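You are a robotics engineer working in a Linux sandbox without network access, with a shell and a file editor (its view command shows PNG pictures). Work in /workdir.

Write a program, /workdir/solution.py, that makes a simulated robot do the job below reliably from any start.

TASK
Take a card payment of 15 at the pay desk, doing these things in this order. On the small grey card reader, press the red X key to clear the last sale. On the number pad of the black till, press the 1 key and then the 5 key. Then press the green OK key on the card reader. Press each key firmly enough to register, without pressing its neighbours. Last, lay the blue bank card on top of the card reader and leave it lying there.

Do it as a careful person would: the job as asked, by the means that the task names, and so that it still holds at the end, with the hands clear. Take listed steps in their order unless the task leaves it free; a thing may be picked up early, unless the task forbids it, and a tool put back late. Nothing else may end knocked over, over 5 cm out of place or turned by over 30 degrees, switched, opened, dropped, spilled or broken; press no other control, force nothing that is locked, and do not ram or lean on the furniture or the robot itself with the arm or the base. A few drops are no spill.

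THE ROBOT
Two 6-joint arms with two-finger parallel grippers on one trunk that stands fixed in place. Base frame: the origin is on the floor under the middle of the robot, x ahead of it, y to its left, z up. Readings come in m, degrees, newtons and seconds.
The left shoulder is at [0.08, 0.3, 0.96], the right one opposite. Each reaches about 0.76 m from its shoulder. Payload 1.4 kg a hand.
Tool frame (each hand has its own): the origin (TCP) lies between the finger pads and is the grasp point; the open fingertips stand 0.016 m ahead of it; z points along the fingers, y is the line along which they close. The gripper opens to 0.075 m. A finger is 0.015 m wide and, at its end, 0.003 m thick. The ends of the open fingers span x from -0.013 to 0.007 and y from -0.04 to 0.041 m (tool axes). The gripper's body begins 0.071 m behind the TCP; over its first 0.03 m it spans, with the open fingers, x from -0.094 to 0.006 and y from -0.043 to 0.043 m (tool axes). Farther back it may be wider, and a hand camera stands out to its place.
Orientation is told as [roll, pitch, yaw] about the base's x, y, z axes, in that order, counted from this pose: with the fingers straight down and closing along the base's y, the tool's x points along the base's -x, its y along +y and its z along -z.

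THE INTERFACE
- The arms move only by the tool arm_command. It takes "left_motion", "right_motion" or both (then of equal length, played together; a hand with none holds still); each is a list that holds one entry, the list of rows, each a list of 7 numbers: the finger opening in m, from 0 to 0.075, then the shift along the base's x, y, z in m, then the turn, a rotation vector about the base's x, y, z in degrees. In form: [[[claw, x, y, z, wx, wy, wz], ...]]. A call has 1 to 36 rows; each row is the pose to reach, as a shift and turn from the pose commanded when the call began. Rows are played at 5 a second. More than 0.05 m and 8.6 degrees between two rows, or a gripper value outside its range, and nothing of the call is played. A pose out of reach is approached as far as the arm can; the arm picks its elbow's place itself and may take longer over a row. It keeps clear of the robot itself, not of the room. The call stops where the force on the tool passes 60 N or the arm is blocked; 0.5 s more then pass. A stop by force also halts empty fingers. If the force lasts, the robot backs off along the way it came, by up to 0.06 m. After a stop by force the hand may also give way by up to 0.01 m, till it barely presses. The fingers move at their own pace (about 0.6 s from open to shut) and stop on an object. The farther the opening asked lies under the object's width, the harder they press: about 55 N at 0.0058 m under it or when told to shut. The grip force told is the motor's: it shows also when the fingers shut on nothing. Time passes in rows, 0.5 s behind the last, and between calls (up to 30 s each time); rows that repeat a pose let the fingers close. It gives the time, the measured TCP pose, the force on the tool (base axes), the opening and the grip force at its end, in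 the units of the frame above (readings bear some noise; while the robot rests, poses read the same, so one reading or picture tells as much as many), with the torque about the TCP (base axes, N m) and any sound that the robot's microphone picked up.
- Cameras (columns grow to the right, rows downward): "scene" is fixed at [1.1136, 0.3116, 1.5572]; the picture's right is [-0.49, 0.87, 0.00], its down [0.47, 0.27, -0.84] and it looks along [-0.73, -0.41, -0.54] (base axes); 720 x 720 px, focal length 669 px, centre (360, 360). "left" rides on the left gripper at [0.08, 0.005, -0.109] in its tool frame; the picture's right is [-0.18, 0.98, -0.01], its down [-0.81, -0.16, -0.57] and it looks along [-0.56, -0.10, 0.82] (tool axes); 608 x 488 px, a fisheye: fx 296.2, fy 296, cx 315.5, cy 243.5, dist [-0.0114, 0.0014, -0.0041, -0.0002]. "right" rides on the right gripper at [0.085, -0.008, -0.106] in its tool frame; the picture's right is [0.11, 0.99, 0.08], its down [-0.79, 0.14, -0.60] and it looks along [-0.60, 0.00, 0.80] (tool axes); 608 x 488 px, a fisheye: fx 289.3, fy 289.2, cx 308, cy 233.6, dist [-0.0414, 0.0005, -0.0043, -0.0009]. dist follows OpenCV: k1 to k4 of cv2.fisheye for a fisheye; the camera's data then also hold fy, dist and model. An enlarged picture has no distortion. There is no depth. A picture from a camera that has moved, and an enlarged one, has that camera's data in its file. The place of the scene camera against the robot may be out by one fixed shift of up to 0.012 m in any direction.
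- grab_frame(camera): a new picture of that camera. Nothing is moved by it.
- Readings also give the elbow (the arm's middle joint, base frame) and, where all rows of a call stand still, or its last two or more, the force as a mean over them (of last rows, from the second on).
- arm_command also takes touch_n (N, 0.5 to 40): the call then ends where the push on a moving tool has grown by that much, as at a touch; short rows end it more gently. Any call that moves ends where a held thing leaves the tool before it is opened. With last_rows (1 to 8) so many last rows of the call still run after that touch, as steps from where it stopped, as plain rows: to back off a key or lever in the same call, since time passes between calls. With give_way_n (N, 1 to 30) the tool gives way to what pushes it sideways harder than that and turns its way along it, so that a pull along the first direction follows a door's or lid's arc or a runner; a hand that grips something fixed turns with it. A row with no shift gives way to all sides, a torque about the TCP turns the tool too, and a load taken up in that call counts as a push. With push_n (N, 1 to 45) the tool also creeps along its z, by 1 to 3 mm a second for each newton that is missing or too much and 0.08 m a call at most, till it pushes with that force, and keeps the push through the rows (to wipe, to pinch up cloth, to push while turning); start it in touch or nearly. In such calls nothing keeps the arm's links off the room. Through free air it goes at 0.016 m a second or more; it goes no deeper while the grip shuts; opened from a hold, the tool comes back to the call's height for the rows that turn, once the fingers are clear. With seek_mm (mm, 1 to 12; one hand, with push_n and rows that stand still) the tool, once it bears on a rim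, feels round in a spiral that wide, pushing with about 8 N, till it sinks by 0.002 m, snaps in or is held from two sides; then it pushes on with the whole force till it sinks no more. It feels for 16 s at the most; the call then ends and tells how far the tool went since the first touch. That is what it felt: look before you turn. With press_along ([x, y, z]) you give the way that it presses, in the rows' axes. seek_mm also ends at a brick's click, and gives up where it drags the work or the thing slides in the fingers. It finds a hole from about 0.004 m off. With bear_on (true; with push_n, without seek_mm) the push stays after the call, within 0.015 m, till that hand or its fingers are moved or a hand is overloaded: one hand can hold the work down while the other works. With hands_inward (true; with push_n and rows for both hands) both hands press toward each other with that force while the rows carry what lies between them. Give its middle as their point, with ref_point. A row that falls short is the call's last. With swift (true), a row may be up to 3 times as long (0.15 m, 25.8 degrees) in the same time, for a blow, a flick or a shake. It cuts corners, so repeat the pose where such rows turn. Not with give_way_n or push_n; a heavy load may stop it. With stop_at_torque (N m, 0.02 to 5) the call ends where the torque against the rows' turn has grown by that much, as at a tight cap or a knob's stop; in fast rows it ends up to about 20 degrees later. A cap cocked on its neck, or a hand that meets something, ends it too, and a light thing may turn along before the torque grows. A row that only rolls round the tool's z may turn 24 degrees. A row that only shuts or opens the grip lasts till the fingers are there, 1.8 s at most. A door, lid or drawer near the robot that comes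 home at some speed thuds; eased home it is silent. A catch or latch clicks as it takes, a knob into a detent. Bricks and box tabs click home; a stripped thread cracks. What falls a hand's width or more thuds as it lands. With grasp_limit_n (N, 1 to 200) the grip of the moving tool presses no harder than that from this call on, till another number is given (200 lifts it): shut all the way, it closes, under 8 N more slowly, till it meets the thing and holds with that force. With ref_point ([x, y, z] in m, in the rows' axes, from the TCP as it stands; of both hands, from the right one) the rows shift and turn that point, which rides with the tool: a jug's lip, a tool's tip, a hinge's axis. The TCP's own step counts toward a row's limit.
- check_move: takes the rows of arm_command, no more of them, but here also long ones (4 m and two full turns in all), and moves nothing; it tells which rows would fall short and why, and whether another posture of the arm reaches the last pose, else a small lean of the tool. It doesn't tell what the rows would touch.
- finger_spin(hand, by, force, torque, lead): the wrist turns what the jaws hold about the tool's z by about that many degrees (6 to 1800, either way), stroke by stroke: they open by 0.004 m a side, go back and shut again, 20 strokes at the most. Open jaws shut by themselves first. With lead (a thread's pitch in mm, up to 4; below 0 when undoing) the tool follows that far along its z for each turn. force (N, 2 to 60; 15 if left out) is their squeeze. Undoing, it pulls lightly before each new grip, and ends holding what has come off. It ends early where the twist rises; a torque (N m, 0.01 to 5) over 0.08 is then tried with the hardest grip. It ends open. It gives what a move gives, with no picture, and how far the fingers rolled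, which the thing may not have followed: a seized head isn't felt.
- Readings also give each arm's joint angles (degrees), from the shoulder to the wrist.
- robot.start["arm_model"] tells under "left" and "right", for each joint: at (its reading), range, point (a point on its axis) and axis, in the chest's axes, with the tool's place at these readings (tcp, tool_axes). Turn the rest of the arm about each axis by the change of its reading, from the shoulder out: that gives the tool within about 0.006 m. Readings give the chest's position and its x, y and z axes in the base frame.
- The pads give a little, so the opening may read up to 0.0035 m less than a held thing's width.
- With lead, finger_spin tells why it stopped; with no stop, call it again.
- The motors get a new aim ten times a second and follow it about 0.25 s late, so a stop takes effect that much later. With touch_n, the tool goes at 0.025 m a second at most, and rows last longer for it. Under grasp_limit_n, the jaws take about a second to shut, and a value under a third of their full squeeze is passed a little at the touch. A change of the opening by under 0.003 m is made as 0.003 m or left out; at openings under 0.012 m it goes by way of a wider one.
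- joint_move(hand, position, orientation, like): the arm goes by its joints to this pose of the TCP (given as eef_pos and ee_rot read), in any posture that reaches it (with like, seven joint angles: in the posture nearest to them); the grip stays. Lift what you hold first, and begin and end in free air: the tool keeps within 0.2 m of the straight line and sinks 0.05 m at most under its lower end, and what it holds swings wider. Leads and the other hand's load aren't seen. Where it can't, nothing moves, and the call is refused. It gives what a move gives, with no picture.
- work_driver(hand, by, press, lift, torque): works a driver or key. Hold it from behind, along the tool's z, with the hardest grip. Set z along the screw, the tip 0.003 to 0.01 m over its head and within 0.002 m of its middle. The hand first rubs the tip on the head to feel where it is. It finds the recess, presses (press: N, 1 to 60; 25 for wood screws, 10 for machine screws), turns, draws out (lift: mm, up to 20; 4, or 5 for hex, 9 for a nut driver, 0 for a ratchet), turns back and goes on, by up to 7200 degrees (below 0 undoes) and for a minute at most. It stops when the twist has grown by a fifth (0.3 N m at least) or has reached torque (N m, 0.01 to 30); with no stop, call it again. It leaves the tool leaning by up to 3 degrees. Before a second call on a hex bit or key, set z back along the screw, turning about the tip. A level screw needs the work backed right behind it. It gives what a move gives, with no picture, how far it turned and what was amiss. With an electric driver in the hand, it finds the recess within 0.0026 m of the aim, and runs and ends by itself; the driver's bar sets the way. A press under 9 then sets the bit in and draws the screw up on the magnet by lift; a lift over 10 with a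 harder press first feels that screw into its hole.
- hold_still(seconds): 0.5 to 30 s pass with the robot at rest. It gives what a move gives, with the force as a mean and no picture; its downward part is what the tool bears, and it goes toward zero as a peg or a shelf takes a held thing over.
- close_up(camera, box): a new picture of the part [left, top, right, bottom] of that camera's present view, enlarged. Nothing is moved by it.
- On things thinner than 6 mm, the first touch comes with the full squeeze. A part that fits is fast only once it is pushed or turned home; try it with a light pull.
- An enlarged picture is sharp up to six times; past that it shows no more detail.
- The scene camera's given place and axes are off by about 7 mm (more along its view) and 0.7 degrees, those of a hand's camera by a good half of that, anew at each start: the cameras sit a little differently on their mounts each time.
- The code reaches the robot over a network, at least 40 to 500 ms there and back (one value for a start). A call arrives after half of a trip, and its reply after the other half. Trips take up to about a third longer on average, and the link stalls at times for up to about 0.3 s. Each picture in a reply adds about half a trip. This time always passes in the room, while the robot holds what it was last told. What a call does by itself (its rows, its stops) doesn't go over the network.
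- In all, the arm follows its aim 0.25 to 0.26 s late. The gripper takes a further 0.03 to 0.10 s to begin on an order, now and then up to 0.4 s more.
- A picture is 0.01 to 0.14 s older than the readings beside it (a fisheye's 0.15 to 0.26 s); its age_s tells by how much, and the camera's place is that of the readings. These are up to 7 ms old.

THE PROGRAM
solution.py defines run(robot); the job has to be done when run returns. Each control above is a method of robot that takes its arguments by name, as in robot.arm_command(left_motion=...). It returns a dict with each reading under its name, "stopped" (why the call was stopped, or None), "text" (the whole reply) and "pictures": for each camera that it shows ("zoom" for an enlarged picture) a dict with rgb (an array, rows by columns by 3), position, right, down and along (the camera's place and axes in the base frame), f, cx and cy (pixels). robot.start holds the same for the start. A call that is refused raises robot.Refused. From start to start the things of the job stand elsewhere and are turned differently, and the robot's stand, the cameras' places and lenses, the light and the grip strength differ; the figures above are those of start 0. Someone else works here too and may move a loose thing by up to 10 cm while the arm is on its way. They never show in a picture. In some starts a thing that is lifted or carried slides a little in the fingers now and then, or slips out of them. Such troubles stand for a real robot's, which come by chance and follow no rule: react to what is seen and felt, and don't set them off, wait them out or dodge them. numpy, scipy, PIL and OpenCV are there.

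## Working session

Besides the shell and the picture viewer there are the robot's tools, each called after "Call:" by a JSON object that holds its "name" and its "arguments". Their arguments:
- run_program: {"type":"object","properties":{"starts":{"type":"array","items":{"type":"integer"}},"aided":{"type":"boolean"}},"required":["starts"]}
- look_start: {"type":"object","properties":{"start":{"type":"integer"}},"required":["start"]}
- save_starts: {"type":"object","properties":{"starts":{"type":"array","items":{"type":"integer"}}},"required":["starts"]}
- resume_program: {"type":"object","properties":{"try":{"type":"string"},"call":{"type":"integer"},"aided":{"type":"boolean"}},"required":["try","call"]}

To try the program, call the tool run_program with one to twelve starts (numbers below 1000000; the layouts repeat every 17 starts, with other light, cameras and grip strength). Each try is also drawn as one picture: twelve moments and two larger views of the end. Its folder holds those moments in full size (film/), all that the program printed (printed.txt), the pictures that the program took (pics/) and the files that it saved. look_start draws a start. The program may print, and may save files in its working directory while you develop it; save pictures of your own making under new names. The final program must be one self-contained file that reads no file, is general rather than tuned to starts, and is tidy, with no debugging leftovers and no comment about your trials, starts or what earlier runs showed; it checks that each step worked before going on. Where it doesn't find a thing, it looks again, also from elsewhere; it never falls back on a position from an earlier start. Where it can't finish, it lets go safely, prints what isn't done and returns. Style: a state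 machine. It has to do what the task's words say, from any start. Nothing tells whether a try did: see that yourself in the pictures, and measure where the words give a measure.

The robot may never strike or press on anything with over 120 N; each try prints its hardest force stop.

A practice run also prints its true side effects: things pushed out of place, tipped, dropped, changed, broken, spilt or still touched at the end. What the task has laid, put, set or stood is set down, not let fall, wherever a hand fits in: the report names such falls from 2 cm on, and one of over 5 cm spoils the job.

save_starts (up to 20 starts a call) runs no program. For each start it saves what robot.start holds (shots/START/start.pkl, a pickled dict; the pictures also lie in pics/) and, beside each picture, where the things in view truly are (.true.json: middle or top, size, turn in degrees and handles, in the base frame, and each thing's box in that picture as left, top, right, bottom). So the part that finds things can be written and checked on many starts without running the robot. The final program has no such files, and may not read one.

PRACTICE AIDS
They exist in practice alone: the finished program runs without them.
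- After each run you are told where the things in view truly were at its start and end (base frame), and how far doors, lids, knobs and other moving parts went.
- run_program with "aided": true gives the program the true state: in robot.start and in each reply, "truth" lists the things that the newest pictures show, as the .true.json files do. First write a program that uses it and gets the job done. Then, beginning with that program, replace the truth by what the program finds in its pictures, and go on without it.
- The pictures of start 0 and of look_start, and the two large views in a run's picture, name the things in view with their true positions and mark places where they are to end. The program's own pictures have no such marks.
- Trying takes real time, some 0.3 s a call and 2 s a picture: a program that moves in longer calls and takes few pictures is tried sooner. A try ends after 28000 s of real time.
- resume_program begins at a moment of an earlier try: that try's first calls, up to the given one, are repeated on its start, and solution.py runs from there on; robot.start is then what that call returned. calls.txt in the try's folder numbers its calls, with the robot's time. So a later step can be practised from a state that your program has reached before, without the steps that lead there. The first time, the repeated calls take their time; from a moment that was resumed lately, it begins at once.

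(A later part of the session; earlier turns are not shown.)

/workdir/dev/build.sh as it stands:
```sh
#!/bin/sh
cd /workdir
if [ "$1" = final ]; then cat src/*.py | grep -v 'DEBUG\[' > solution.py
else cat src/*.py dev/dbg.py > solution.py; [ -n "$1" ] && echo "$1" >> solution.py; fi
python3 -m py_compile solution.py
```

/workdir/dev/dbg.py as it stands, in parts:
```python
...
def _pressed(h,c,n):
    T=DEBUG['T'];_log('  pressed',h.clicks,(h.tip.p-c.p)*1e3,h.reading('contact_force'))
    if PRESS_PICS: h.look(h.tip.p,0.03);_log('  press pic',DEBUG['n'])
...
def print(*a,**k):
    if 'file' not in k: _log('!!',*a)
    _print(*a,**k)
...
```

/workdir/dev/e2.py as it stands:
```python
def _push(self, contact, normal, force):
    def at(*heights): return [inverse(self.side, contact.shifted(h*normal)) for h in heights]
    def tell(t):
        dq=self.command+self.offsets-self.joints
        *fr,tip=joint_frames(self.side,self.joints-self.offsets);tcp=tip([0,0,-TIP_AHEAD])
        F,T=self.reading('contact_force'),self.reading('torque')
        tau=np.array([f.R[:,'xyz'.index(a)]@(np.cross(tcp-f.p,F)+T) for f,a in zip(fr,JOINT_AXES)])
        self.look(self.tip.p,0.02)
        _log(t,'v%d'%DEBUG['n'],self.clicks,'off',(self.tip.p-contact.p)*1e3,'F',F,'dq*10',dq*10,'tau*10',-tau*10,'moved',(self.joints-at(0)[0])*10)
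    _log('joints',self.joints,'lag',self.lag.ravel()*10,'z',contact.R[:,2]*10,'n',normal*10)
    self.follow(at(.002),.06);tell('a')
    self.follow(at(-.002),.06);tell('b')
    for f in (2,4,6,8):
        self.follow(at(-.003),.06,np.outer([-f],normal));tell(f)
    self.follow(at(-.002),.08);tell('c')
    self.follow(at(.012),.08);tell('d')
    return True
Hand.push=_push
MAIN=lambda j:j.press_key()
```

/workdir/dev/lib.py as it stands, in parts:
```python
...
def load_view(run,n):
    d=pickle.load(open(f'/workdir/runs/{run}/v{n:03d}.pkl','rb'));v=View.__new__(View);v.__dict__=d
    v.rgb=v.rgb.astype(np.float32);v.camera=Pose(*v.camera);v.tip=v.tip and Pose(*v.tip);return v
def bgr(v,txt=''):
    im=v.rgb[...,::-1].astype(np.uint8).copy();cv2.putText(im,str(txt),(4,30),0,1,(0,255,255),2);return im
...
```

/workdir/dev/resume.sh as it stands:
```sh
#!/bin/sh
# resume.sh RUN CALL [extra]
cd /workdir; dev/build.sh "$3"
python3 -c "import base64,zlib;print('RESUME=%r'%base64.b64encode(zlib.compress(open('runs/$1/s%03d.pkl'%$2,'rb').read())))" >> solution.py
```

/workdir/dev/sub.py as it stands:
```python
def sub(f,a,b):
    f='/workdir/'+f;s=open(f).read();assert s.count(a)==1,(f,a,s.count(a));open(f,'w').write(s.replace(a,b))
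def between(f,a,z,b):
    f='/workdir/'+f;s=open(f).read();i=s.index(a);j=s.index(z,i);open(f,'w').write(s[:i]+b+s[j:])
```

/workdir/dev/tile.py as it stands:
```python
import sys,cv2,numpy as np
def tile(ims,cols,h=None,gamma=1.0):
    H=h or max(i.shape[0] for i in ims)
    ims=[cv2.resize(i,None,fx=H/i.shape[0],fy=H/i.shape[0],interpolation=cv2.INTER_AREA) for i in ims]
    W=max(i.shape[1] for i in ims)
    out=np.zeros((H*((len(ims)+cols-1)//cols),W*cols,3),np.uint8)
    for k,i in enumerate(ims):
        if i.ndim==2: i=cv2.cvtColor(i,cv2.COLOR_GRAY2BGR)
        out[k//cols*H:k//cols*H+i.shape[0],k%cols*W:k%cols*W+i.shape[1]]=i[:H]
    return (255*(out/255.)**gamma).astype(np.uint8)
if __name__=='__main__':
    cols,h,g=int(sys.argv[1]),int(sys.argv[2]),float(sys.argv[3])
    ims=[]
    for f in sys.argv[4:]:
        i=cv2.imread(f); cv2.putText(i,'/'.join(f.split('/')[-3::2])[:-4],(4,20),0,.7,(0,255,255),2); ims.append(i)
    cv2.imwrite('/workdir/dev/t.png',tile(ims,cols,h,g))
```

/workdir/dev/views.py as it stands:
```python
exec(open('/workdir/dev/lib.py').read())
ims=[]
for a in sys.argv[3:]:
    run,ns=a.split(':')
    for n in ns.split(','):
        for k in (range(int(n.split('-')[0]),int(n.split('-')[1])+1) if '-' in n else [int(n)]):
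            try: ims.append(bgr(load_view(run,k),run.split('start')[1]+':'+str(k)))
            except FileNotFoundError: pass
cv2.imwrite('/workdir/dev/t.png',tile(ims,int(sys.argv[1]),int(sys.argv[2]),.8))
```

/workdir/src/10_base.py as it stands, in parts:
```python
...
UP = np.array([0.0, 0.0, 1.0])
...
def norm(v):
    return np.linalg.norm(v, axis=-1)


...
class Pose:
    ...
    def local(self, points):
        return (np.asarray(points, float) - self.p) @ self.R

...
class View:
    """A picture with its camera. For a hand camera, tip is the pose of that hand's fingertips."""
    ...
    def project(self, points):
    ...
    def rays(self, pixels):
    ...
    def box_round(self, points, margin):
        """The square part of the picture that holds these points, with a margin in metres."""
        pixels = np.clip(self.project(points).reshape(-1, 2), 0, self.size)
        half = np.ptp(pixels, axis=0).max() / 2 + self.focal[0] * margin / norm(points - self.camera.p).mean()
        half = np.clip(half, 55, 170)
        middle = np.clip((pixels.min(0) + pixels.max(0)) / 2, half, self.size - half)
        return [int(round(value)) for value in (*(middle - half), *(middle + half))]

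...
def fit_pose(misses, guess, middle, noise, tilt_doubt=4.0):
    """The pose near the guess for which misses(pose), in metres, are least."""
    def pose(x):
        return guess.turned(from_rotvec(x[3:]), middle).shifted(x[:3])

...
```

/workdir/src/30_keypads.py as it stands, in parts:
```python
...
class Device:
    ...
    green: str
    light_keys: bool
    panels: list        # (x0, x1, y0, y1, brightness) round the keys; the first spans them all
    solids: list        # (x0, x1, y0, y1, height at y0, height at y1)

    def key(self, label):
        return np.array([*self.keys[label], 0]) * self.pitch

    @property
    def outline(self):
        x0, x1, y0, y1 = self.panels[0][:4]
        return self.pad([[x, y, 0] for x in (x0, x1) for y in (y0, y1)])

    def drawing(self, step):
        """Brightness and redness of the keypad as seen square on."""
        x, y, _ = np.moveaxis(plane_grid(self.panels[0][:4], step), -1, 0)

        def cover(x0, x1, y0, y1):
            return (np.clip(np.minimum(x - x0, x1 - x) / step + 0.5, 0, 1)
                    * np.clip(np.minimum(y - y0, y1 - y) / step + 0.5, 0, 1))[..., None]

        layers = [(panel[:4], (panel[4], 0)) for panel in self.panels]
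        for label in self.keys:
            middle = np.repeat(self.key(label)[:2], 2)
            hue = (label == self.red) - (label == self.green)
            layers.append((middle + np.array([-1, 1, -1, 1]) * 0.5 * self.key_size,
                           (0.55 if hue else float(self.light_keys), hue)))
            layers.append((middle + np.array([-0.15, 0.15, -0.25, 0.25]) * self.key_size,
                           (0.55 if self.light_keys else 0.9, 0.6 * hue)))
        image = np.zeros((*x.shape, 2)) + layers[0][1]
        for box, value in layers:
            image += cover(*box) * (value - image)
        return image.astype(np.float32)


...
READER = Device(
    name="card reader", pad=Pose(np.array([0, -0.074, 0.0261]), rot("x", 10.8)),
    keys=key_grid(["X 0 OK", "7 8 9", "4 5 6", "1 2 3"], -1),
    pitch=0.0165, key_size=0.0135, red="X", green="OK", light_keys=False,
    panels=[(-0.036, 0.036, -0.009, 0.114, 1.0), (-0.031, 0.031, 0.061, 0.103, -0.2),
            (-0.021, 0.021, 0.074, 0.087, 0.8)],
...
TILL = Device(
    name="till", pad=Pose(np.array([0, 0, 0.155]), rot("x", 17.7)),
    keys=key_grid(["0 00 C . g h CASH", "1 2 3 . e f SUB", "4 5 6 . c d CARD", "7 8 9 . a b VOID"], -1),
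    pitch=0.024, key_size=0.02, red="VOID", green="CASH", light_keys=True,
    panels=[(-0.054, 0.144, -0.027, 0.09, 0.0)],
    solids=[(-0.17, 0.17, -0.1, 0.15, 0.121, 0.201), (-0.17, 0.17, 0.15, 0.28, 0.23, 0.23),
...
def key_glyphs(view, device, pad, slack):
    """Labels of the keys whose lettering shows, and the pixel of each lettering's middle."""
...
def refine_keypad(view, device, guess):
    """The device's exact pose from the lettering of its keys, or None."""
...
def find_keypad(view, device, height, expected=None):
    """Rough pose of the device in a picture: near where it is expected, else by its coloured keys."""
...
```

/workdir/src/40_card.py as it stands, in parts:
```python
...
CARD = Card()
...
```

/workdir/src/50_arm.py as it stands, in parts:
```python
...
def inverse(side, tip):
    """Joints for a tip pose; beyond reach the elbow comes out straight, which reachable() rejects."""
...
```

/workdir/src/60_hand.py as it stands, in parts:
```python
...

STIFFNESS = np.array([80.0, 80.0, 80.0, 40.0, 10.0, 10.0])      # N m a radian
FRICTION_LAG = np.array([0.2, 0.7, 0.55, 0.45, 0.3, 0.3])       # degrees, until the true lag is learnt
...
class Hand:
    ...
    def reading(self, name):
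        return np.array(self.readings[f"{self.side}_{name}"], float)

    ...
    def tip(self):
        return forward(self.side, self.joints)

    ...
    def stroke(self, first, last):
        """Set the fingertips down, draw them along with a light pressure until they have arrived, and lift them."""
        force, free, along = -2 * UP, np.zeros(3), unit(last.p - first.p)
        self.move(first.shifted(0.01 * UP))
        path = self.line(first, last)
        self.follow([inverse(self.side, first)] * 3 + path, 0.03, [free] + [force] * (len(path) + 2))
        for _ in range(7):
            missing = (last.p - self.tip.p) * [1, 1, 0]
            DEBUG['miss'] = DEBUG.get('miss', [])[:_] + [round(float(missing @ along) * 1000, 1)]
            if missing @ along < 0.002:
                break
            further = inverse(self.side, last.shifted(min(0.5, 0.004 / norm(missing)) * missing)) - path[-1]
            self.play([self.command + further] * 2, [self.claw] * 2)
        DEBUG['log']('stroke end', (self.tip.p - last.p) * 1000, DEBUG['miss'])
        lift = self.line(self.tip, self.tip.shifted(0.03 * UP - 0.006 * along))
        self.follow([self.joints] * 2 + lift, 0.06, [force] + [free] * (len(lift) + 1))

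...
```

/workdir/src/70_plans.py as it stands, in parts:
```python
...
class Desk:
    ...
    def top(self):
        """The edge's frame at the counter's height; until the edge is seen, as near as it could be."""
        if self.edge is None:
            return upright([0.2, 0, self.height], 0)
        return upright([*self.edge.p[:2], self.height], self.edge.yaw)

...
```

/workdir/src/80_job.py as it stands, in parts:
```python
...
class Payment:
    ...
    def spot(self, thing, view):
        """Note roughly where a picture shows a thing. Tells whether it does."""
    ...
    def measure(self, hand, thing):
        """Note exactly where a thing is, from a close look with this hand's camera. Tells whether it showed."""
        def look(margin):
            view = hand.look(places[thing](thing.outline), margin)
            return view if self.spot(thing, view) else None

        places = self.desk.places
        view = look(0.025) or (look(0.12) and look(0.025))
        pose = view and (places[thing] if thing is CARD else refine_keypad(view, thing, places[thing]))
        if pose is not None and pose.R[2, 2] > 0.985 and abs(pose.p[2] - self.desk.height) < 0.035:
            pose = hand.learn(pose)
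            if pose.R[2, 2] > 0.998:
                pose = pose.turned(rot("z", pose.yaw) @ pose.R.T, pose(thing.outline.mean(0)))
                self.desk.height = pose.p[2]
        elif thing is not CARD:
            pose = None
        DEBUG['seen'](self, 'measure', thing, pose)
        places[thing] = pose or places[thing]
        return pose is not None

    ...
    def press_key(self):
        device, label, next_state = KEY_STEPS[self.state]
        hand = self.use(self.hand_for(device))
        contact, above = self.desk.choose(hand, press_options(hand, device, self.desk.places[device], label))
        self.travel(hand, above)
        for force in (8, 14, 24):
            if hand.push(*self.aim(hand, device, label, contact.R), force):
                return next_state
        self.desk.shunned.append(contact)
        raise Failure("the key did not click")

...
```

Call:
{"name": "resume_program", "arguments": {"try": "026_start110", "call": 40, "aided": true}}

```text
start 110: the program crashed; ended at 79 s after 2 calls; force stops 0; side effects: none; picture: runs/027_start110/film.png
truly, at the start (base frame, m): card reader cancel key middle [0.573, 0.037, 0.915], slid to -0.0 (shut 0.0, open 0.002); till one key middle [0.664, -0.258, 1.051], slid to -0.0 (shut 0.0, open 0.002); till five key middle [0.687, -0.281, 1.059], slid to -0.0 (shut 0.0, open 0.002); card reader enter key middle [0.606, 0.039, 0.915], slid to -0.0 (shut 0.0, open 0.002); bank card middle [0.458, 0.302, 0.891], turned 158.0 degrees; card reader middle [0.586, 0.111, 0.917], turned 3.0 degrees; salad token middle [0.39, 0.347, 0.893], turned 40.0 degrees; salad token middle [0.39, 0.418, 0.893], turned -118.0 degrees; salad token middle [0.456, 0.427, 0.893], turned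 -79.0 degrees; salad token middle [0.424, 0.546, 0.893], turned -55.0 degrees; grow kit middle [0.502, -0.248, 0.613], turned -55.0 degrees; card reader five key middle [0.588, 0.07, 0.921], slid to -0.0 (shut 0.0, open 0.002); grow kit middle [0.467, 0.087, 0.613], turned -85.0 degrees; grow kit middle [0.499, -0.434, 0.613], turned -67.0 degrees; salad token middle [0.501, 0.564, 0.893], turned -19.0 degrees; till cash drawer middle [0.69, -0.282, 0.927], slid to 0.0 (shut 0.0, open 0.3)
truly, at the end (base frame, m): card reader cancel key middle [0.573, 0.037, 0.915], slid to -0.0 (shut 0.0, open 0.002); till one key middle [0.664, -0.258, 1.051], slid to -0.0 (shut 0.0, open 0.002); till five key middle [0.687, -0.281, 1.059], slid to -0.0 (shut 0.0, open 0.002); card reader enter key middle [0.606, 0.039, 0.915], slid to -0.0 (shut 0.0, open 0.002); bank card middle [0.458, 0.302, 0.891], turned 158.0 degrees; card reader middle [0.586, 0.111, 0.917], turned 3.0 degrees; card reader five key middle [0.588, 0.07, 0.921], slid to -0.0 (shut 0.0, open 0.002); till cash drawer middle [0.69, -0.282, 0.927], slid to 0.0 (shut 0.0, open 0.3); grow kit middle [0.607, 0.105, 0.613], turned -128.0 degrees; grow kit middle [0.664, -0.045, 0.613], turned -74.0 degrees; till cash key middle [0.645, -0.402, 1.044], slid to -0.0 (shut 0.0, open 0.002); grow kit middle [0.526, -0.073, 0.613], turned -133.0 degrees; salad token middle [0.39, 0.347, 0.893], turned 40.0 degrees; grow kit middle [0.467, 0.087, 0.613], turned -85.0 degrees; salad token middle [0.456, 0.427, 0.893], turned -79.0 degrees; till void key middle [0.714, -0.4, 1.066], slid to -0.0 (shut 0.0, open 0.002)
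truly, parts that move: card reader cancel key slides from 0 (shut) to 2 (open) mm: -0 at the start, -0 to 2 on the way, -0 at the end; till one key slides from 0 (shut) to 2 (open) mm: -0 at the start, -0 to 2 on the way, -0 at the end; till five key slides from 0 (shut) to 2 (open) mm: -0 at the start, -0 to 2 on the way, -0 at the end; card reader enter key slides from 0 (shut) to 2 (open) mm: -0 at the start, -0 to -0 on the way, -0 at the end; card reader five key slides from 0 (shut) to 2 (open) mm: -0 at the start, -0 to -0 on the way, -0 at the end; till cash drawer slides from 0 (shut) to 300 (open) mm: 0 at the start, 0 to 0 on the way, 0 at the end; till cash key slides from 0 (shut) to 2 (open) mm: -0 at the start, -0 to -0 on the way, -0 at the end; till void key slides from 0 (shut) to 2 (open) mm: -0 at the start, -0 to -0 on the way, -0 at the end
Traceback (most recent call last):
  File "solution.py", line 1734, in run
    MAIN(j)
    ~~~~^^^
  File "solution.py", line 1758, in <lambda>
    MAIN=lambda j:j.press_key()
                  ~~~~~~~~~~~^^
  File "solution.py", line 1473, in press_key
    if hand.push(*self.aim(hand, device, label, contact.R), force):
                  ~~~~~~~~^^^^^^^^^^^^^^^^^^^^^^^^^^^^^^^^
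  File "solution.py", line 1453, in aim
    self.track(hand, device)
    ~~~~~~~~~~^^^^^^^^^^^^^^
  File "solution.py", line 1414, in track
    raise Failure(f"the {thing.name} did not show clearly where it was expected")
<run_path>.Failure: the card reader did not show clearly where it was expected
```

```bash
cd /workdir && d=$(ls -d runs/*_start110 | tail -1); echo $d; cat $d/log.txt | sed 's/  */ /g' | cut -c1-230; python3 dev/views.py 4 360 ${d#runs/}:2-9
```

```text
runs/027_start110
 0.0 plan 6.4 [-30.8 45.3 63.4 31.4 3.4 71. ]
 79.3 measure card reader v0 None None 0.68Traceback (most recent call last):
  File "/workdir/dev/views.py", line 9, in <module>
    cv2.imwrite('/workdir/dev/t.png',tile(ims,int(sys.argv[1]),int(sys.argv[2]),.8))
                                     ~~~~^^^^^^^^^^^^^^^^^^^^^^^^^^^^^^^^^^^^^^^^^^
  File "/workdir/dev/tile.py", line 5, in tile
    W=max(i.shape[1] for i in ims)
ValueError: max() iterable argument is empty
```

View /workdir/dev/t.png

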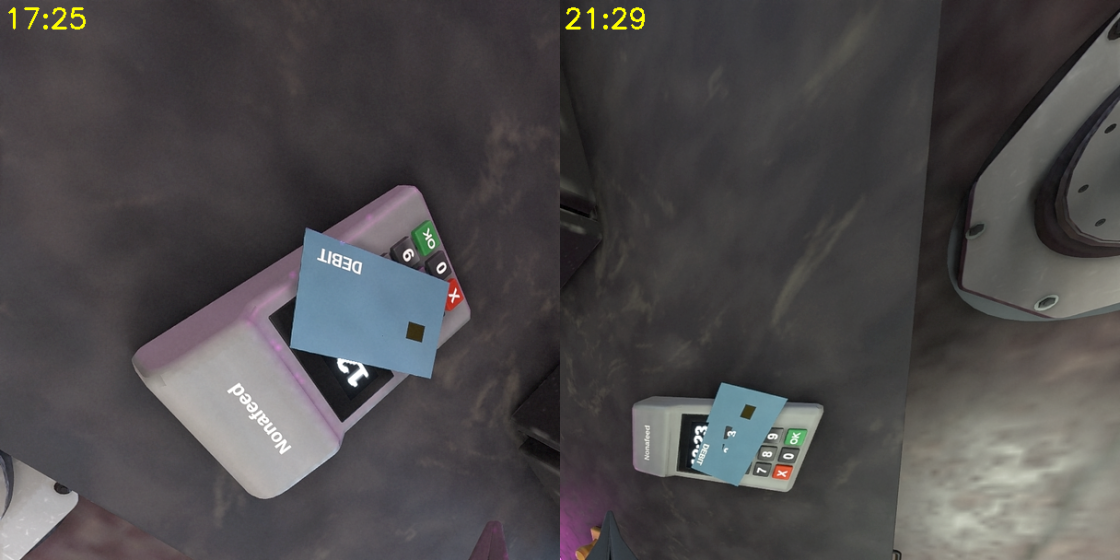

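```bash
cd /workdir && cat > dev/t13.py <<'E'
exec(open('/workdir/dev/lib.py').read())
ims=[]
for a in sys.argv[1:]:
    run,k=a.split(':');v=load_view(run,int(k));dev=READER
    guess=find_keypad(v,dev,v.top[0][2],Pose(*v.places[dev.name]))
    body=guess
    def misses(pose):
        o=pose(points)-v.camera.p;return o-v.rays(pixels)*norm(o)[:,None]
    for slack in (.4,.33,.33,.3):
        labels,pixels=key_glyphs(v,dev,body@dev.pad,slack)
        if len(labels)<4: print(a,'few',labels);break
        points=dev.pad([dev.key(l) for l in labels]);body=fit_pose(misses,guess,guess(points.mean(0)),.00012)
    else: print(a,dict(zip(labels,np.round(norm(misses(body))*1e3,2).tolist())),body.p*1e3,body.R[2,2])
    im=bgr(v,a[4:])
    for p in pixels: cv2.circle(im,tuple(np.round(p).astype(int)),4,(0,255,0),-1)
    ims.append(im)
cv2.imwrite('/workdir/dev/t.png',tile(ims,3,480,.8))
E
python3 dev/t13.py 026_start110:8 026_start110:9 027_start110:0
```

```text
026_start110:8 {'X': 0.15, '7': 0.19, '9': 0.92, '4': 0.66, '5': 0.39, '6': 0.63, '1': 0.24, '2': 0.03, '3': 0.05} [592.1 112.  897.1] 0.9996641802092313
026_start110:9 {'X': 0.22, '0': 0.11, '7': 0.18, '8': 0.36, '9': 0.41, '4': 0.82, '5': 0.17, '6': 0.09, '1': 0.12, '2': 0.1, '3': 0.23} [590.3 111.9 896.8] 0.999929732752338
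027_start110:0 {'X': 0.61, '0': 0.49, 'OK': 1.08, '7': 0.12, '8': 1.06, '9': 0.99, '4': 0.15, '5': 0.11, '6': 0.29, '1': 0.29, '2': 0.08, '3': 0.17} [591.  112.4 898. ] 0.9997623831344487
```

View /workdir/dev/t.png

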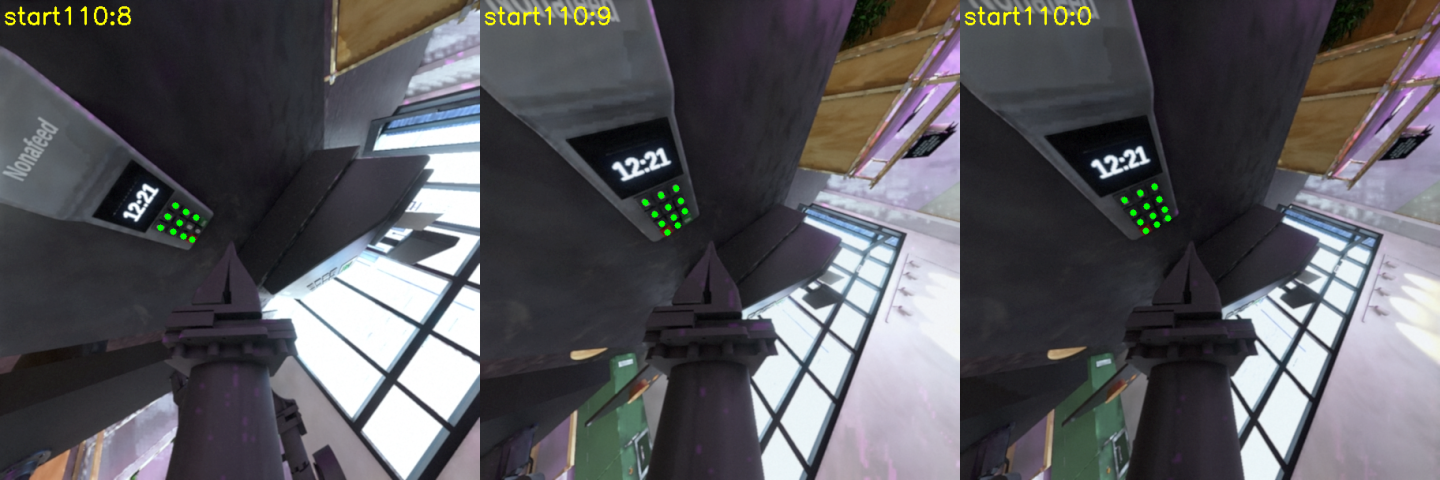

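```bash
cd /workdir && cat > dev/t14.py <<'E'
exec(open('/workdir/dev/lib.py').read())
import re
rows=[]
for d in sorted(glob.glob('runs/02[346]_start*')):
    L=open(d+'/log.txt').read()
    j=pickle.load(open(d+'/s000.pkl','rb'))[0][2]
    for name,k in re.findall(r'measure (card reader|till) v(\d+) ',L):
        dev=READER if name!='till' else TILL
        v=load_view(d[5:],int(k));body=Pose(*v.places[name])
        l=j['left' if dev is READER else 'right'][2]['lens'][2];lens=View.__new__(View);lens.__dict__=dict(l);lens.camera=Pose(**l['camera'][2])
        box=lens.box_round(v.tip.local(body(dev.outline)),.025)
        c=np.array([[box[0],box[1]],[box[2],box[1]],[box[0],box[3]],[box[2],box[3]]])
        px=v.project((body@dev.pad)([dev.key('1'),dev.key('2')]))
        rows.append((round(float(norm(px[0]-px[1]))),round(float(v.focal[0])),d[5:],int(k),name,box,round(float(norm((c-lens.centre)/lens.focal).max()),2),lens.fisheye[0].item()))
rows.sort()
for r in rows[:8]: print(r)
print(len(rows),np.percentile([r[0] for r in rows],[5,25,50,75,95]))
for r in sorted(rows,key=lambda r:-r[6])[:8]: print(r)
E
python3 dev/t14.py
```

```text
(11, 142, '024_start17', 3, 'card reader', [0, 77, 340, 417], 1.18, 0.0009)
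(11, 142, '024_start17', 4, 'card reader', [0, 95, 340, 435], 1.2, 0.0009)
(12, 142, '023_start11', 8, 'till', [268, 0, 608, 340], 1.41, 0.007)
(12, 142, '026_start119', 3, 'card reader', [40, 69, 359, 389], 1.19, -0.0193)
(13, 142, '023_start15', 11, 'till', [268, 0, 608, 340], 1.29, -0.0502)
(13, 142, '024_start36', 13, 'till', [268, 0, 608, 340], 1.32, -0.034)
(13, 142, '026_start113', 8, 'till', [268, 0, 608, 340], 1.37, -0.0396)
(13, 142, '026_start113', 9, 'till', [268, 0, 608, 340], 1.37, -0.0396)
219 [14. 23. 28. 34. 47.]
(16, 142, '026_start116', 6, 'till', [268, 0, 608, 340], 1.47, 0.0048)
(15, 142, '026_start116', 7, 'till', [257, 0, 597, 340], 1.44, 0.0048)
(16, 142, '024_start18', 5, 'till', [262, 0, 602, 340], 1.43, 0.0232)
(21, 142, '026_start110', 9, 'card reader', [0, 0, 340, 340], 1.43, -0.0036)
(24, 142, '026_start110', 10, 'card reader', [0, 0, 340, 340], 1.43, -0.0036)
(12, 142, '023_start11', 8, 'till', [268, 0, 608, 340], 1.41, 0.007)
(14, 142, '023_start11', 7, 'till', [268, 0, 608, 340], 1.41, 0.007)
(18, 142, '023_start11', 5, 'till', [268, 0, 608, 340], 1.41, 0.007)
```

```bash
cd /workdir && cat >> dev/t14.py <<'E'
print('---')
for r in sorted(rows,key=lambda r:r[5][2]-r[5][0])[::7]: print(r[5][2]-r[5][0],'f',r[1],'pitch',r[0],'corner',r[6],r[5],r[4][:4])
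print(sum(r[1]==142 for r in rows))
E
python3 dev/t14.py | sed -n '/---/,$p'
```

```text
---
194 f 651 pitch 42 corner 0.83 [113, 131, 307, 325] card
226 f 643 pitch 56 corner 0.65 [197, 104, 423, 330] card
241 f 391 pitch 27 corner 1.08 [98, 24, 339, 265] card
248 f 266 pitch 24 corner 1.27 [281, 1, 529, 249] card
265 f 250 pitch 22 corner 1.08 [247, 16, 512, 281] card
271 f 415 pitch 48 corner 1.03 [120, 0, 391, 271] card
281 f 412 pitch 47 corner 1.03 [204, 0, 485, 281] card
287 f 383 pitch 32 corner 1.04 [127, 0, 414, 287] card
298 f 246 pitch 32 corner 1.14 [245, 0, 543, 298] till
305 f 364 pitch 45 corner 1.07 [197, 0, 502, 305] card
309 f 351 pitch 49 corner 0.99 [145, 0, 454, 308] till
314 f 244 pitch 30 corner 1.22 [237, 0, 551, 314] till
318 f 230 pitch 28 corner 1.19 [216, 0, 534, 318] till
322 f 238 pitch 33 corner 1.28 [247, 0, 569, 322] till
326 f 328 pitch 42 corner 1.11 [195, 0, 521, 326] card
334 f 240 pitch 27 corner 1.22 [220, 0, 554, 334] till
339 f 218 pitch 30 corner 1.28 [247, 0, 586, 339] till
340 f 142 pitch 13 corner 1.37 [268, 0, 608, 340] till
340 f 142 pitch 16 corner 1.43 [262, 0, 602, 340] till
340 f 142 pitch 18 corner 1.41 [268, 0, 608, 340] till
340 f 222 pitch 20 corner 1.28 [268, 0, 608, 340] till
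340 f 232 pitch 22 corner 1.29 [227, 0, 567, 340] till
340 f 220 pitch 24 corner 1.19 [226, 0, 566, 340] till
340 f 213 pitch 25 corner 1.11 [87, 0, 427, 340] card
340 f 231 pitch 25 corner 1.17 [192, 0, 532, 340] till
340 f 232 pitch 26 corner 1.27 [268, 0, 608, 340] till
340 f 219 pitch 28 corner 1.35 [13, 0, 353, 340] card
340 f 225 pitch 29 corner 1.3 [268, 0, 608, 340] till
340 f 280 pitch 30 corner 1.09 [132, 0, 472, 340] till
340 f 230 pitch 33 corner 1.11 [200, 0, 540, 340] till
340 f 302 pitch 40 corner 1.07 [171, 0, 511, 340] till
340 f 334 pitch 46 corner 1.03 [128, 0, 468, 340] till
31
```

```bash
cd /workdir && python3 - <<'E'
exec(open('dev/sub.py').read())
sub('src/30_keypads.py','''    def drawing(self, step):''','''    @property
    def number_block(self):
        return self.pad([[column * self.pitch, row * self.pitch, 0] for column in (-1, 1) for row in (0, 3)])

    def drawing(self, step):''')
between('src/80_job.py',"        def look(margin):","        if pose is not None and pose.R[2, 2] > 0.985",'''        def spotted(margin):
            return self.spot(thing, hand.look(places[thing](thing.outline), margin))

        places = self.desk.places
        pose = places[thing] if spotted(0.025) or (spotted(0.12) and spotted(0.025)) else None
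        if pose is not None and thing is not CARD:
            pose = refine_keypad(hand.look(pose(thing.number_block), thing.pitch), thing, pose)
''')
E
dev/resume.sh 026_start110 40 "$(cat dev/e2.py)"
```

```text
(no output)
```

Call:
{"name": "resume_program", "arguments": {"try": "026_start110", "call": 40, "aided": true}}

```text
start 110: the program ran to its end; ended at 96 s after 25 calls; force stops 0; side effects: the hand isn't clear of reader key enter; picture: runs/028_start110/film.png
truly, at the start (base frame, m): card reader cancel key middle [0.573, 0.037, 0.915], slid to -0.0 (shut 0.0, open 0.002); till one key middle [0.664, -0.258, 1.051], slid to -0.0 (shut 0.0, open 0.002); till five key middle [0.687, -0.281, 1.059], slid to -0.0 (shut 0.0, open 0.002); card reader enter key middle [0.606, 0.039, 0.915], slid to -0.0 (shut 0.0, open 0.002); bank card middle [0.458, 0.302, 0.891], turned 158.0 degrees; card reader middle [0.586, 0.111, 0.917], turned 3.0 degrees; salad token middle [0.39, 0.347, 0.893], turned 40.0 degrees; salad token middle [0.39, 0.418, 0.893], turned -118.0 degrees; salad token middle [0.456, 0.427, 0.893], turned -79.0 degrees; salad token middle [0.424, 0.546, 0.893], turned -55.0 degrees; grow kit middle [0.502, -0.248, 0.613], turned -55.0 degrees; card reader five key middle [0.588, 0.07, 0.921], slid to -0.0 (shut 0.0, open 0.002); grow kit middle [0.467, 0.087, 0.613], turned -85.0 degrees; grow kit middle [0.499, -0.434, 0.613], turned -67.0 degrees; salad token middle [0.501, 0.564, 0.893], turned -19.0 degrees; till cash drawer middle [0.69, -0.282, 0.927], slid to 0.0 (shut 0.0, open 0.3)
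truly, at the end (base frame, m): card reader cancel key middle [0.573, 0.037, 0.915], slid to -0.0 (shut 0.0, open 0.002); till one key middle [0.664, -0.258, 1.051], slid to -0.0 (shut 0.0, open 0.002); till five key middle [0.687, -0.281, 1.059], slid to -0.0 (shut 0.0, open 0.002); card reader enter key middle [0.606, 0.039, 0.915], slid to -0.0 (shut 0.0, open 0.002); bank card middle [0.458, 0.302, 0.891], turned 158.0 degrees; card reader middle [0.586, 0.111, 0.917], turned 3.0 degrees; card reader five key middle [0.588, 0.07, 0.921], slid to -0.0 (shut 0.0, open 0.002); grow kit middle [0.607, 0.105, 0.613], turned -128.0 degrees; till cash drawer middle [0.69, -0.282, 0.927], slid to 0.0 (shut 0.0, open 0.3); grow kit middle [0.526, -0.073, 0.613], turned -133.0 degrees; grow kit middle [0.467, 0.087, 0.613], turned -85.0 degrees; salad token middle [0.39, 0.347, 0.893], turned 40.0 degrees; till cash key middle [0.645, -0.402, 1.044], slid to -0.0 (shut 0.0, open 0.002); salad token middle [0.456, 0.427, 0.893], turned -79.0 degrees; salad token middle [0.39, 0.418, 0.893], turned -118.0 degrees; grow kit middle [0.502, -0.248, 0.613], turned -55.0 degrees
truly, parts that move: card reader cancel key slides from 0 (shut) to 2 (open) mm: -0 at the start, -0 to -0 on the way, -0 at the end; till one key slides from 0 (shut) to 2 (open) mm: -0 at the start, -0 to -0 on the way, -0 at the end; till five key slides from 0 (shut) to 2 (open) mm: -0 at the start, -0 to -0 on the way, -0 at the end; card reader enter key slides from 0 (shut) to 2 (open) mm: -0 at the start, -0 to 2 on the way, -0 at the end; card reader five key slides from 0 (shut) to 2 (open) mm: -0 at the start, -0 to -0 on the way, -0 at the end; till cash drawer slides from 0 (shut) to 300 (open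) mm: 0 at the start, 0 to 0 on the way, 0 at the end; till cash key slides from 0 (shut) to 2 (open) mm: -0 at the start, -0 to -0 on the way, -0 at the end; till void key slides from 0 (shut) to 2 (open) mm: -0 at the start, -0 to -0 on the way, -0 at the end
```

```bash
cd /workdir && d=$(ls -d runs/*_start110 | tail -1); echo $d; cat $d/log.txt | sed 's/  */ /g' | cut -c1-230; python3 dev/views.py 5 300 ${d#runs/}:3-12
```

```text
runs/028_start110
 0.0 plan 6.4 [-30.8 45.3 63.4 31.4 3.4 71. ]
 79.2 measure card reader v1 [589.9 112.1 896.2] 1 0.66
 83.9 aim [608.6 34.3 924.2] [-0.6 -1.4 20.1]
 83.9 measure card reader v3 [589.9 113.9 897.2] 2 0.67
 85.9 aim [609. 36.2 925.1] [-0.1 -1. 8.8]
 85.9 joints [-30.7 44.3 62.1 33.7 3.1 70.9] lag [-1. -7.1 -0.6 -4.6 -3.1 -3.3 1.1 5.1 1.8 3.1 3.9 3.3] z [ 5.8 -2.8 -7.7] n [ 0.1 -1.9 9.8]
 86.9 a v4 1 off [ 0.4 -2.1 4.2] F [ 5.1 -2.5 1.1] dq*10 [ 1.5 -5.9 8.4 -8.1 2.5 5.1] tau*10 [ 0.2 6.8 15.4 11.6 0.8 -2.1] moved [ -1.3 1.4 -11.3 8.1 -0.6 -2.5]
 88.0 b v5 1 off [ 1.7 -2. -0.6] F [ 5.6 -4.3 1.6] dq*10 [ 1.7 -4.8 4.3 1.4 0.6 6.2] tau*10 [ 8.2 10.5 20.7 14.9 3.2 -1.8] moved [ -0.7 0.8 3.8 -11.4 -0. -2.4]
 89.4 told: ['heard: click']
 89.4 2 v6 2 off [ 1.8 -1.7 -3.2] F [ 2.1 -2.9 1.6] dq*10 [ 2.8 3.5 9.1 15.7 -0.1 -1.4] tau*10 [ 9.7 10.4 13.6 8.6 2.6 -0.8] moved [ -0.3 1.9 7.5 -14.6 -1. 2.8]
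 90.5 4 v7 2 off [ 2.6 -0.5 -3.6] F [ 1.7 -1.8 3.5] dq*10 [ 2.4 10.1 10.4 23.7 1.2 -9.7] tau*10 [ 5.2 21.2 19.2 9.7 0.1 -1.7] moved [ 1.4 1.4 9.6 -17.8 -2. 1.3]
 91.8 lagging [ 17.5 -14.5 36. ] [-0.1 -2. 4. ]
 91.8 6 v8 2 off [ 4.6 -1.8 -4.7] F [-0.1 -2. 4. ] dq*10 [ 3.2 18.8 8.6 42.8 2.2 -10.4] tau*10 [11. 24.3 18.6 8.3 1.1 -1.4] moved [ 1.5 1.9 15.9 -32. -2.7 0.7]
 93.2 lagging [ 21.9 -18.5 47.7] [-1.8 -0.1 4.9]
 93.2 8 v9 2 off [ 4.6 -1.7 -5.2] F [-1.8 -0.1 4.9] dq*10 [ 4.9 25.6 14.2 48.1 0.6 -12.3] tau*10 [ 6. 28.6 16.6 4.9 -0.1 -1.2] moved [ 1.2 2.4 16.1 -32.5 -1.1 0.3]
 94.9 c v10 2 off [ 3.3 -1.3 -0.6] F [ 1. -0.8 -0.6] dq*10 [-0.9 -4. -8.9 22. 3. -1.4] tau*10 [ 1.8 -2.5 1. 2.2 1.1 -0.2] moved [ 1. -2.2 12.9 -23.5 -1.9 2.3]
 96.0 d v11 2 off [-1. -0.1 9.7] F [-3.2 3.1 -1.6] dq*10 [-1.9 7.3 -9.7 7. 2.7 -5.9] tau*10 [ -8.2 -9. -14.2 -9.6 -2.3 1.6] moved [ -1.3 -0.8 -22.4 26.7 2.6 1. ]
```

View /workdir/dev/t.png

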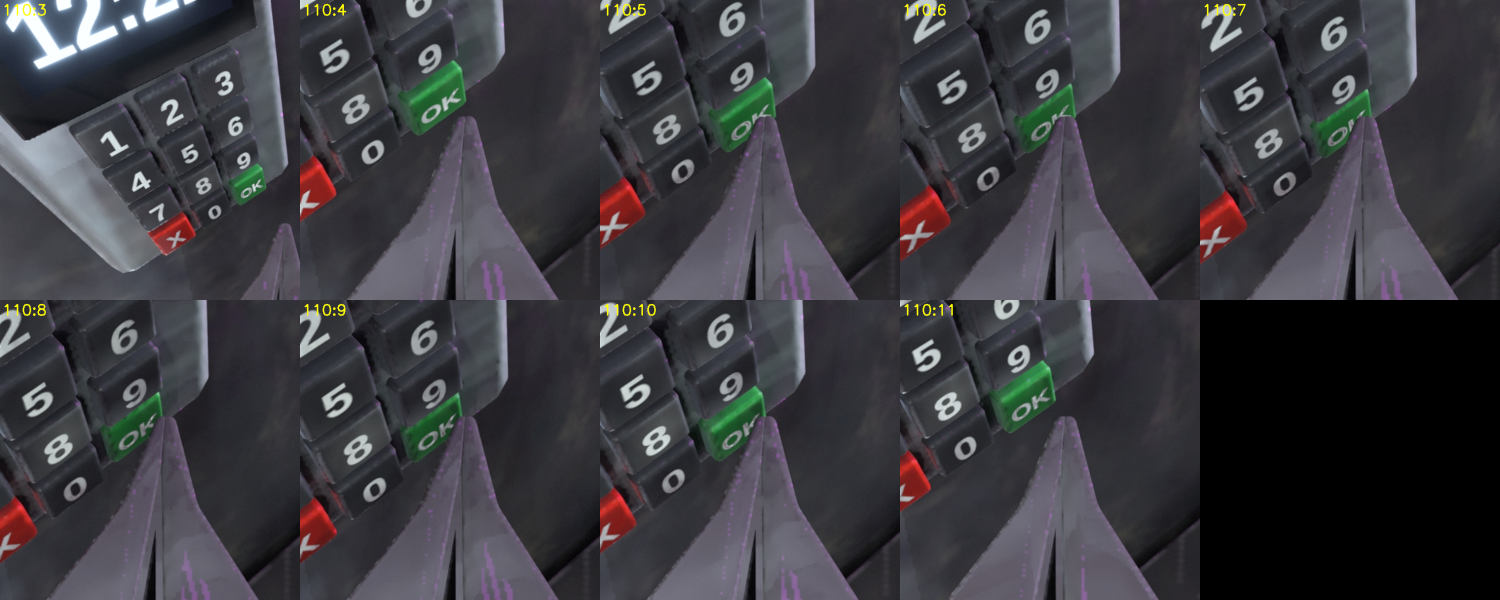

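```bash
cd /workdir && python3 - <<'E'
exec(open('dev/sub.py').read())
sub('src/60_hand.py',"80.0, 40.0, 10.0, 10.0])","80.0, 10.0, 10.0, 10.0])")
sub('src/80_job.py',"for force in (8, 14, 24):","for force in (6, 10, 16):")
sub('src/60_hand.py',"force, free, along = -2 * UP,","force, free, along = -1.7 * UP,")
sub('dev/dbg.py',"(h.tip.p-c.p)*1e3,h.reading('contact_force'))","(h.tip.p-c.p)*1e3,h.joints-inverse(h.side,c))")
E
dev/resume.sh 026_start110 40 "$(cat dev/e2.py)"
```

```text
(no output)
```

Call:
{"name": "resume_program", "arguments": {"try": "026_start110", "call": 40, "aided": true}}

```text
start 110: the program ran to its end; ended at 95 s after 23 calls; force stops 0; side effects: the hand isn't clear of reader key enter; picture: runs/029_start110/film.png
truly, at the start (base frame, m): card reader cancel key middle [0.573, 0.037, 0.915], slid to -0.0 (shut 0.0, open 0.002); till one key middle [0.664, -0.258, 1.051], slid to -0.0 (shut 0.0, open 0.002); till five key middle [0.687, -0.281, 1.059], slid to -0.0 (shut 0.0, open 0.002); card reader enter key middle [0.606, 0.039, 0.915], slid to -0.0 (shut 0.0, open 0.002); bank card middle [0.458, 0.302, 0.891], turned 158.0 degrees; card reader middle [0.586, 0.111, 0.917], turned 3.0 degrees; salad token middle [0.39, 0.347, 0.893], turned 40.0 degrees; salad token middle [0.39, 0.418, 0.893], turned -118.0 degrees; salad token middle [0.456, 0.427, 0.893], turned -79.0 degrees; salad token middle [0.424, 0.546, 0.893], turned -55.0 degrees; grow kit middle [0.502, -0.248, 0.613], turned -55.0 degrees; card reader five key middle [0.588, 0.07, 0.921], slid to -0.0 (shut 0.0, open 0.002); grow kit middle [0.467, 0.087, 0.613], turned -85.0 degrees; grow kit middle [0.499, -0.434, 0.613], turned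 -67.0 degrees; salad token middle [0.501, 0.564, 0.893], turned -19.0 degrees; till cash drawer middle [0.69, -0.282, 0.927], slid to 0.0 (shut 0.0, open 0.3)
truly, at the end (base frame, m): card reader cancel key middle [0.573, 0.037, 0.915], slid to -0.0 (shut 0.0, open 0.002); till one key middle [0.664, -0.258, 1.051], slid to -0.0 (shut 0.0, open 0.002); till five key middle [0.687, -0.281, 1.059], slid to -0.0 (shut 0.0, open 0.002); card reader enter key middle [0.606, 0.039, 0.915], slid to -0.0 (shut 0.0, open 0.002); bank card middle [0.458, 0.302, 0.891], turned 158.0 degrees; card reader middle [0.586, 0.111, 0.917], turned 3.0 degrees; card reader five key middle [0.588, 0.07, 0.921], slid to -0.0 (shut 0.0, open 0.002); grow kit middle [0.607, 0.105, 0.613], turned -128.0 degrees; till cash drawer middle [0.69, -0.282, 0.927], slid to 0.0 (shut 0.0, open 0.3); grow kit middle [0.526, -0.073, 0.613], turned -133.0 degrees; grow kit middle [0.467, 0.087, 0.613], turned -85.0 degrees; salad token middle [0.39, 0.347, 0.893], turned 40.0 degrees; till cash key middle [0.645, -0.402, 1.044], slid to -0.0 (shut 0.0, open 0.002); salad token middle [0.456, 0.427, 0.893], turned -79.0 degrees; salad token middle [0.39, 0.418, 0.893], turned -118.0 degrees; grow kit middle [0.502, -0.248, 0.613], turned -55.0 degrees
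truly, parts that move: card reader cancel key slides from 0 (shut) to 2 (open) mm: -0 at the start, -0 to -0 on the way, -0 at the end; till one key slides from 0 (shut) to 2 (open) mm: -0 at the start, -0 to -0 on the way, -0 at the end; till five key slides from 0 (shut) to 2 (open) mm: -0 at the start, -0 to -0 on the way, -0 at the end; card reader enter key slides from 0 (shut) to 2 (open) mm: -0 at the start, -0 to 2 on the way, -0 at the end; card reader five key slides from 0 (shut) to 2 (open) mm: -0 at the start, -0 to -0 on the way, -0 at the end; till cash drawer slides from 0 (shut) to 300 (open) mm: 0 at the start, 0 to 0 on the way, 0 at the end; till cash key slides from 0 (shut) to 2 (open) mm: -0 at the start, -0 to -0 on the way, -0 at the end
```

```bash
cd /workdir && d=$(ls -d runs/*_start110 | tail -1); echo $d; grep -E "off|click" $d/log.txt | sed 's/  */ /g; s/tau.*moved/moved/' | cut -c1-230
```

```text
runs/029_start110
 84.7 a v4 1 off [-0.1 -1.6 1. ] F [ 4. -3. -0.7] dq*10 [ 1.2 -9. 4.2 -4.7 3.2 1.3] moved [-1.1 1.9 -6.1 4.6 -0.8 -1.1]
 85.8 b v5 1 off [ 0.5 -2.2 0. ] F [ 5.2 -4. 1.3] dq*10 [ 2.6 -5.1 2.7 0.4 0.4 2.5] moved [-1.5 -1.1 5.1 -9.6 -0. -1. ]
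 87.3 told: ['heard: click']
 87.3 2 v6 2 off [-1.5 -0.5 -3.2] F [-1.3 0.5 1.4] dq*10 [ 3.9 7.8 11.7 18. -1. -0.2] moved [-0.9 0.9 3.5 -0.9 -0.5 -1.3]
 88.7 4 v7 2 off [-1.2 -0.5 -3.9] F [ 2. -1.9 2.9] dq*10 [ 4.8 12.8 13.7 35.2 -0.5 -4.9] moved [-0.6 -0.2 8.3 -6.5 -1.3 0.6]
 90.0 6 v8 2 off [-1.1 -0.2 -4.8] F [ 0. -2.6 4.9] dq*10 [ 6. 22.6 17. 57.8 -0.7 -10.7] moved [-0.4 0.9 7.9 -6. -1. 1.3]
 91.4 8 v9 2 off [-2.6 0.8 -5.2] F [ 2.9 -2.7 6.8] dq*10 [ 6.6 31. 19.9 74.8 0.3 -14.5] moved [ 0.3 -1.7 11.3 -4.3 -3.2 1.1]
 93.5 c v10 2 off [ 0.2 -1.1 -0.4] F [-3.4 3. -1.9] dq*10 [ 1.5 3. -1.5 2.8 2.3 -1.3] moved [-1. -1.1 4.9 -7. 0.5 0.6]
 94.6 d v11 2 off [-2.4 -1.2 9.5] F [-3.5 2.5 -0.4] dq*10 [-0.1 5.9 -5.9 2. 1. -1.3] moved [ -2.4 -0.2 -25. 30.9 1.1 -2.7]
```

```bash
cd /workdir && sed -i "/lagging/d" dev/dbg.py && dev/build.sh "MOST_FAILURES=4"
```

```text
(no output)
```

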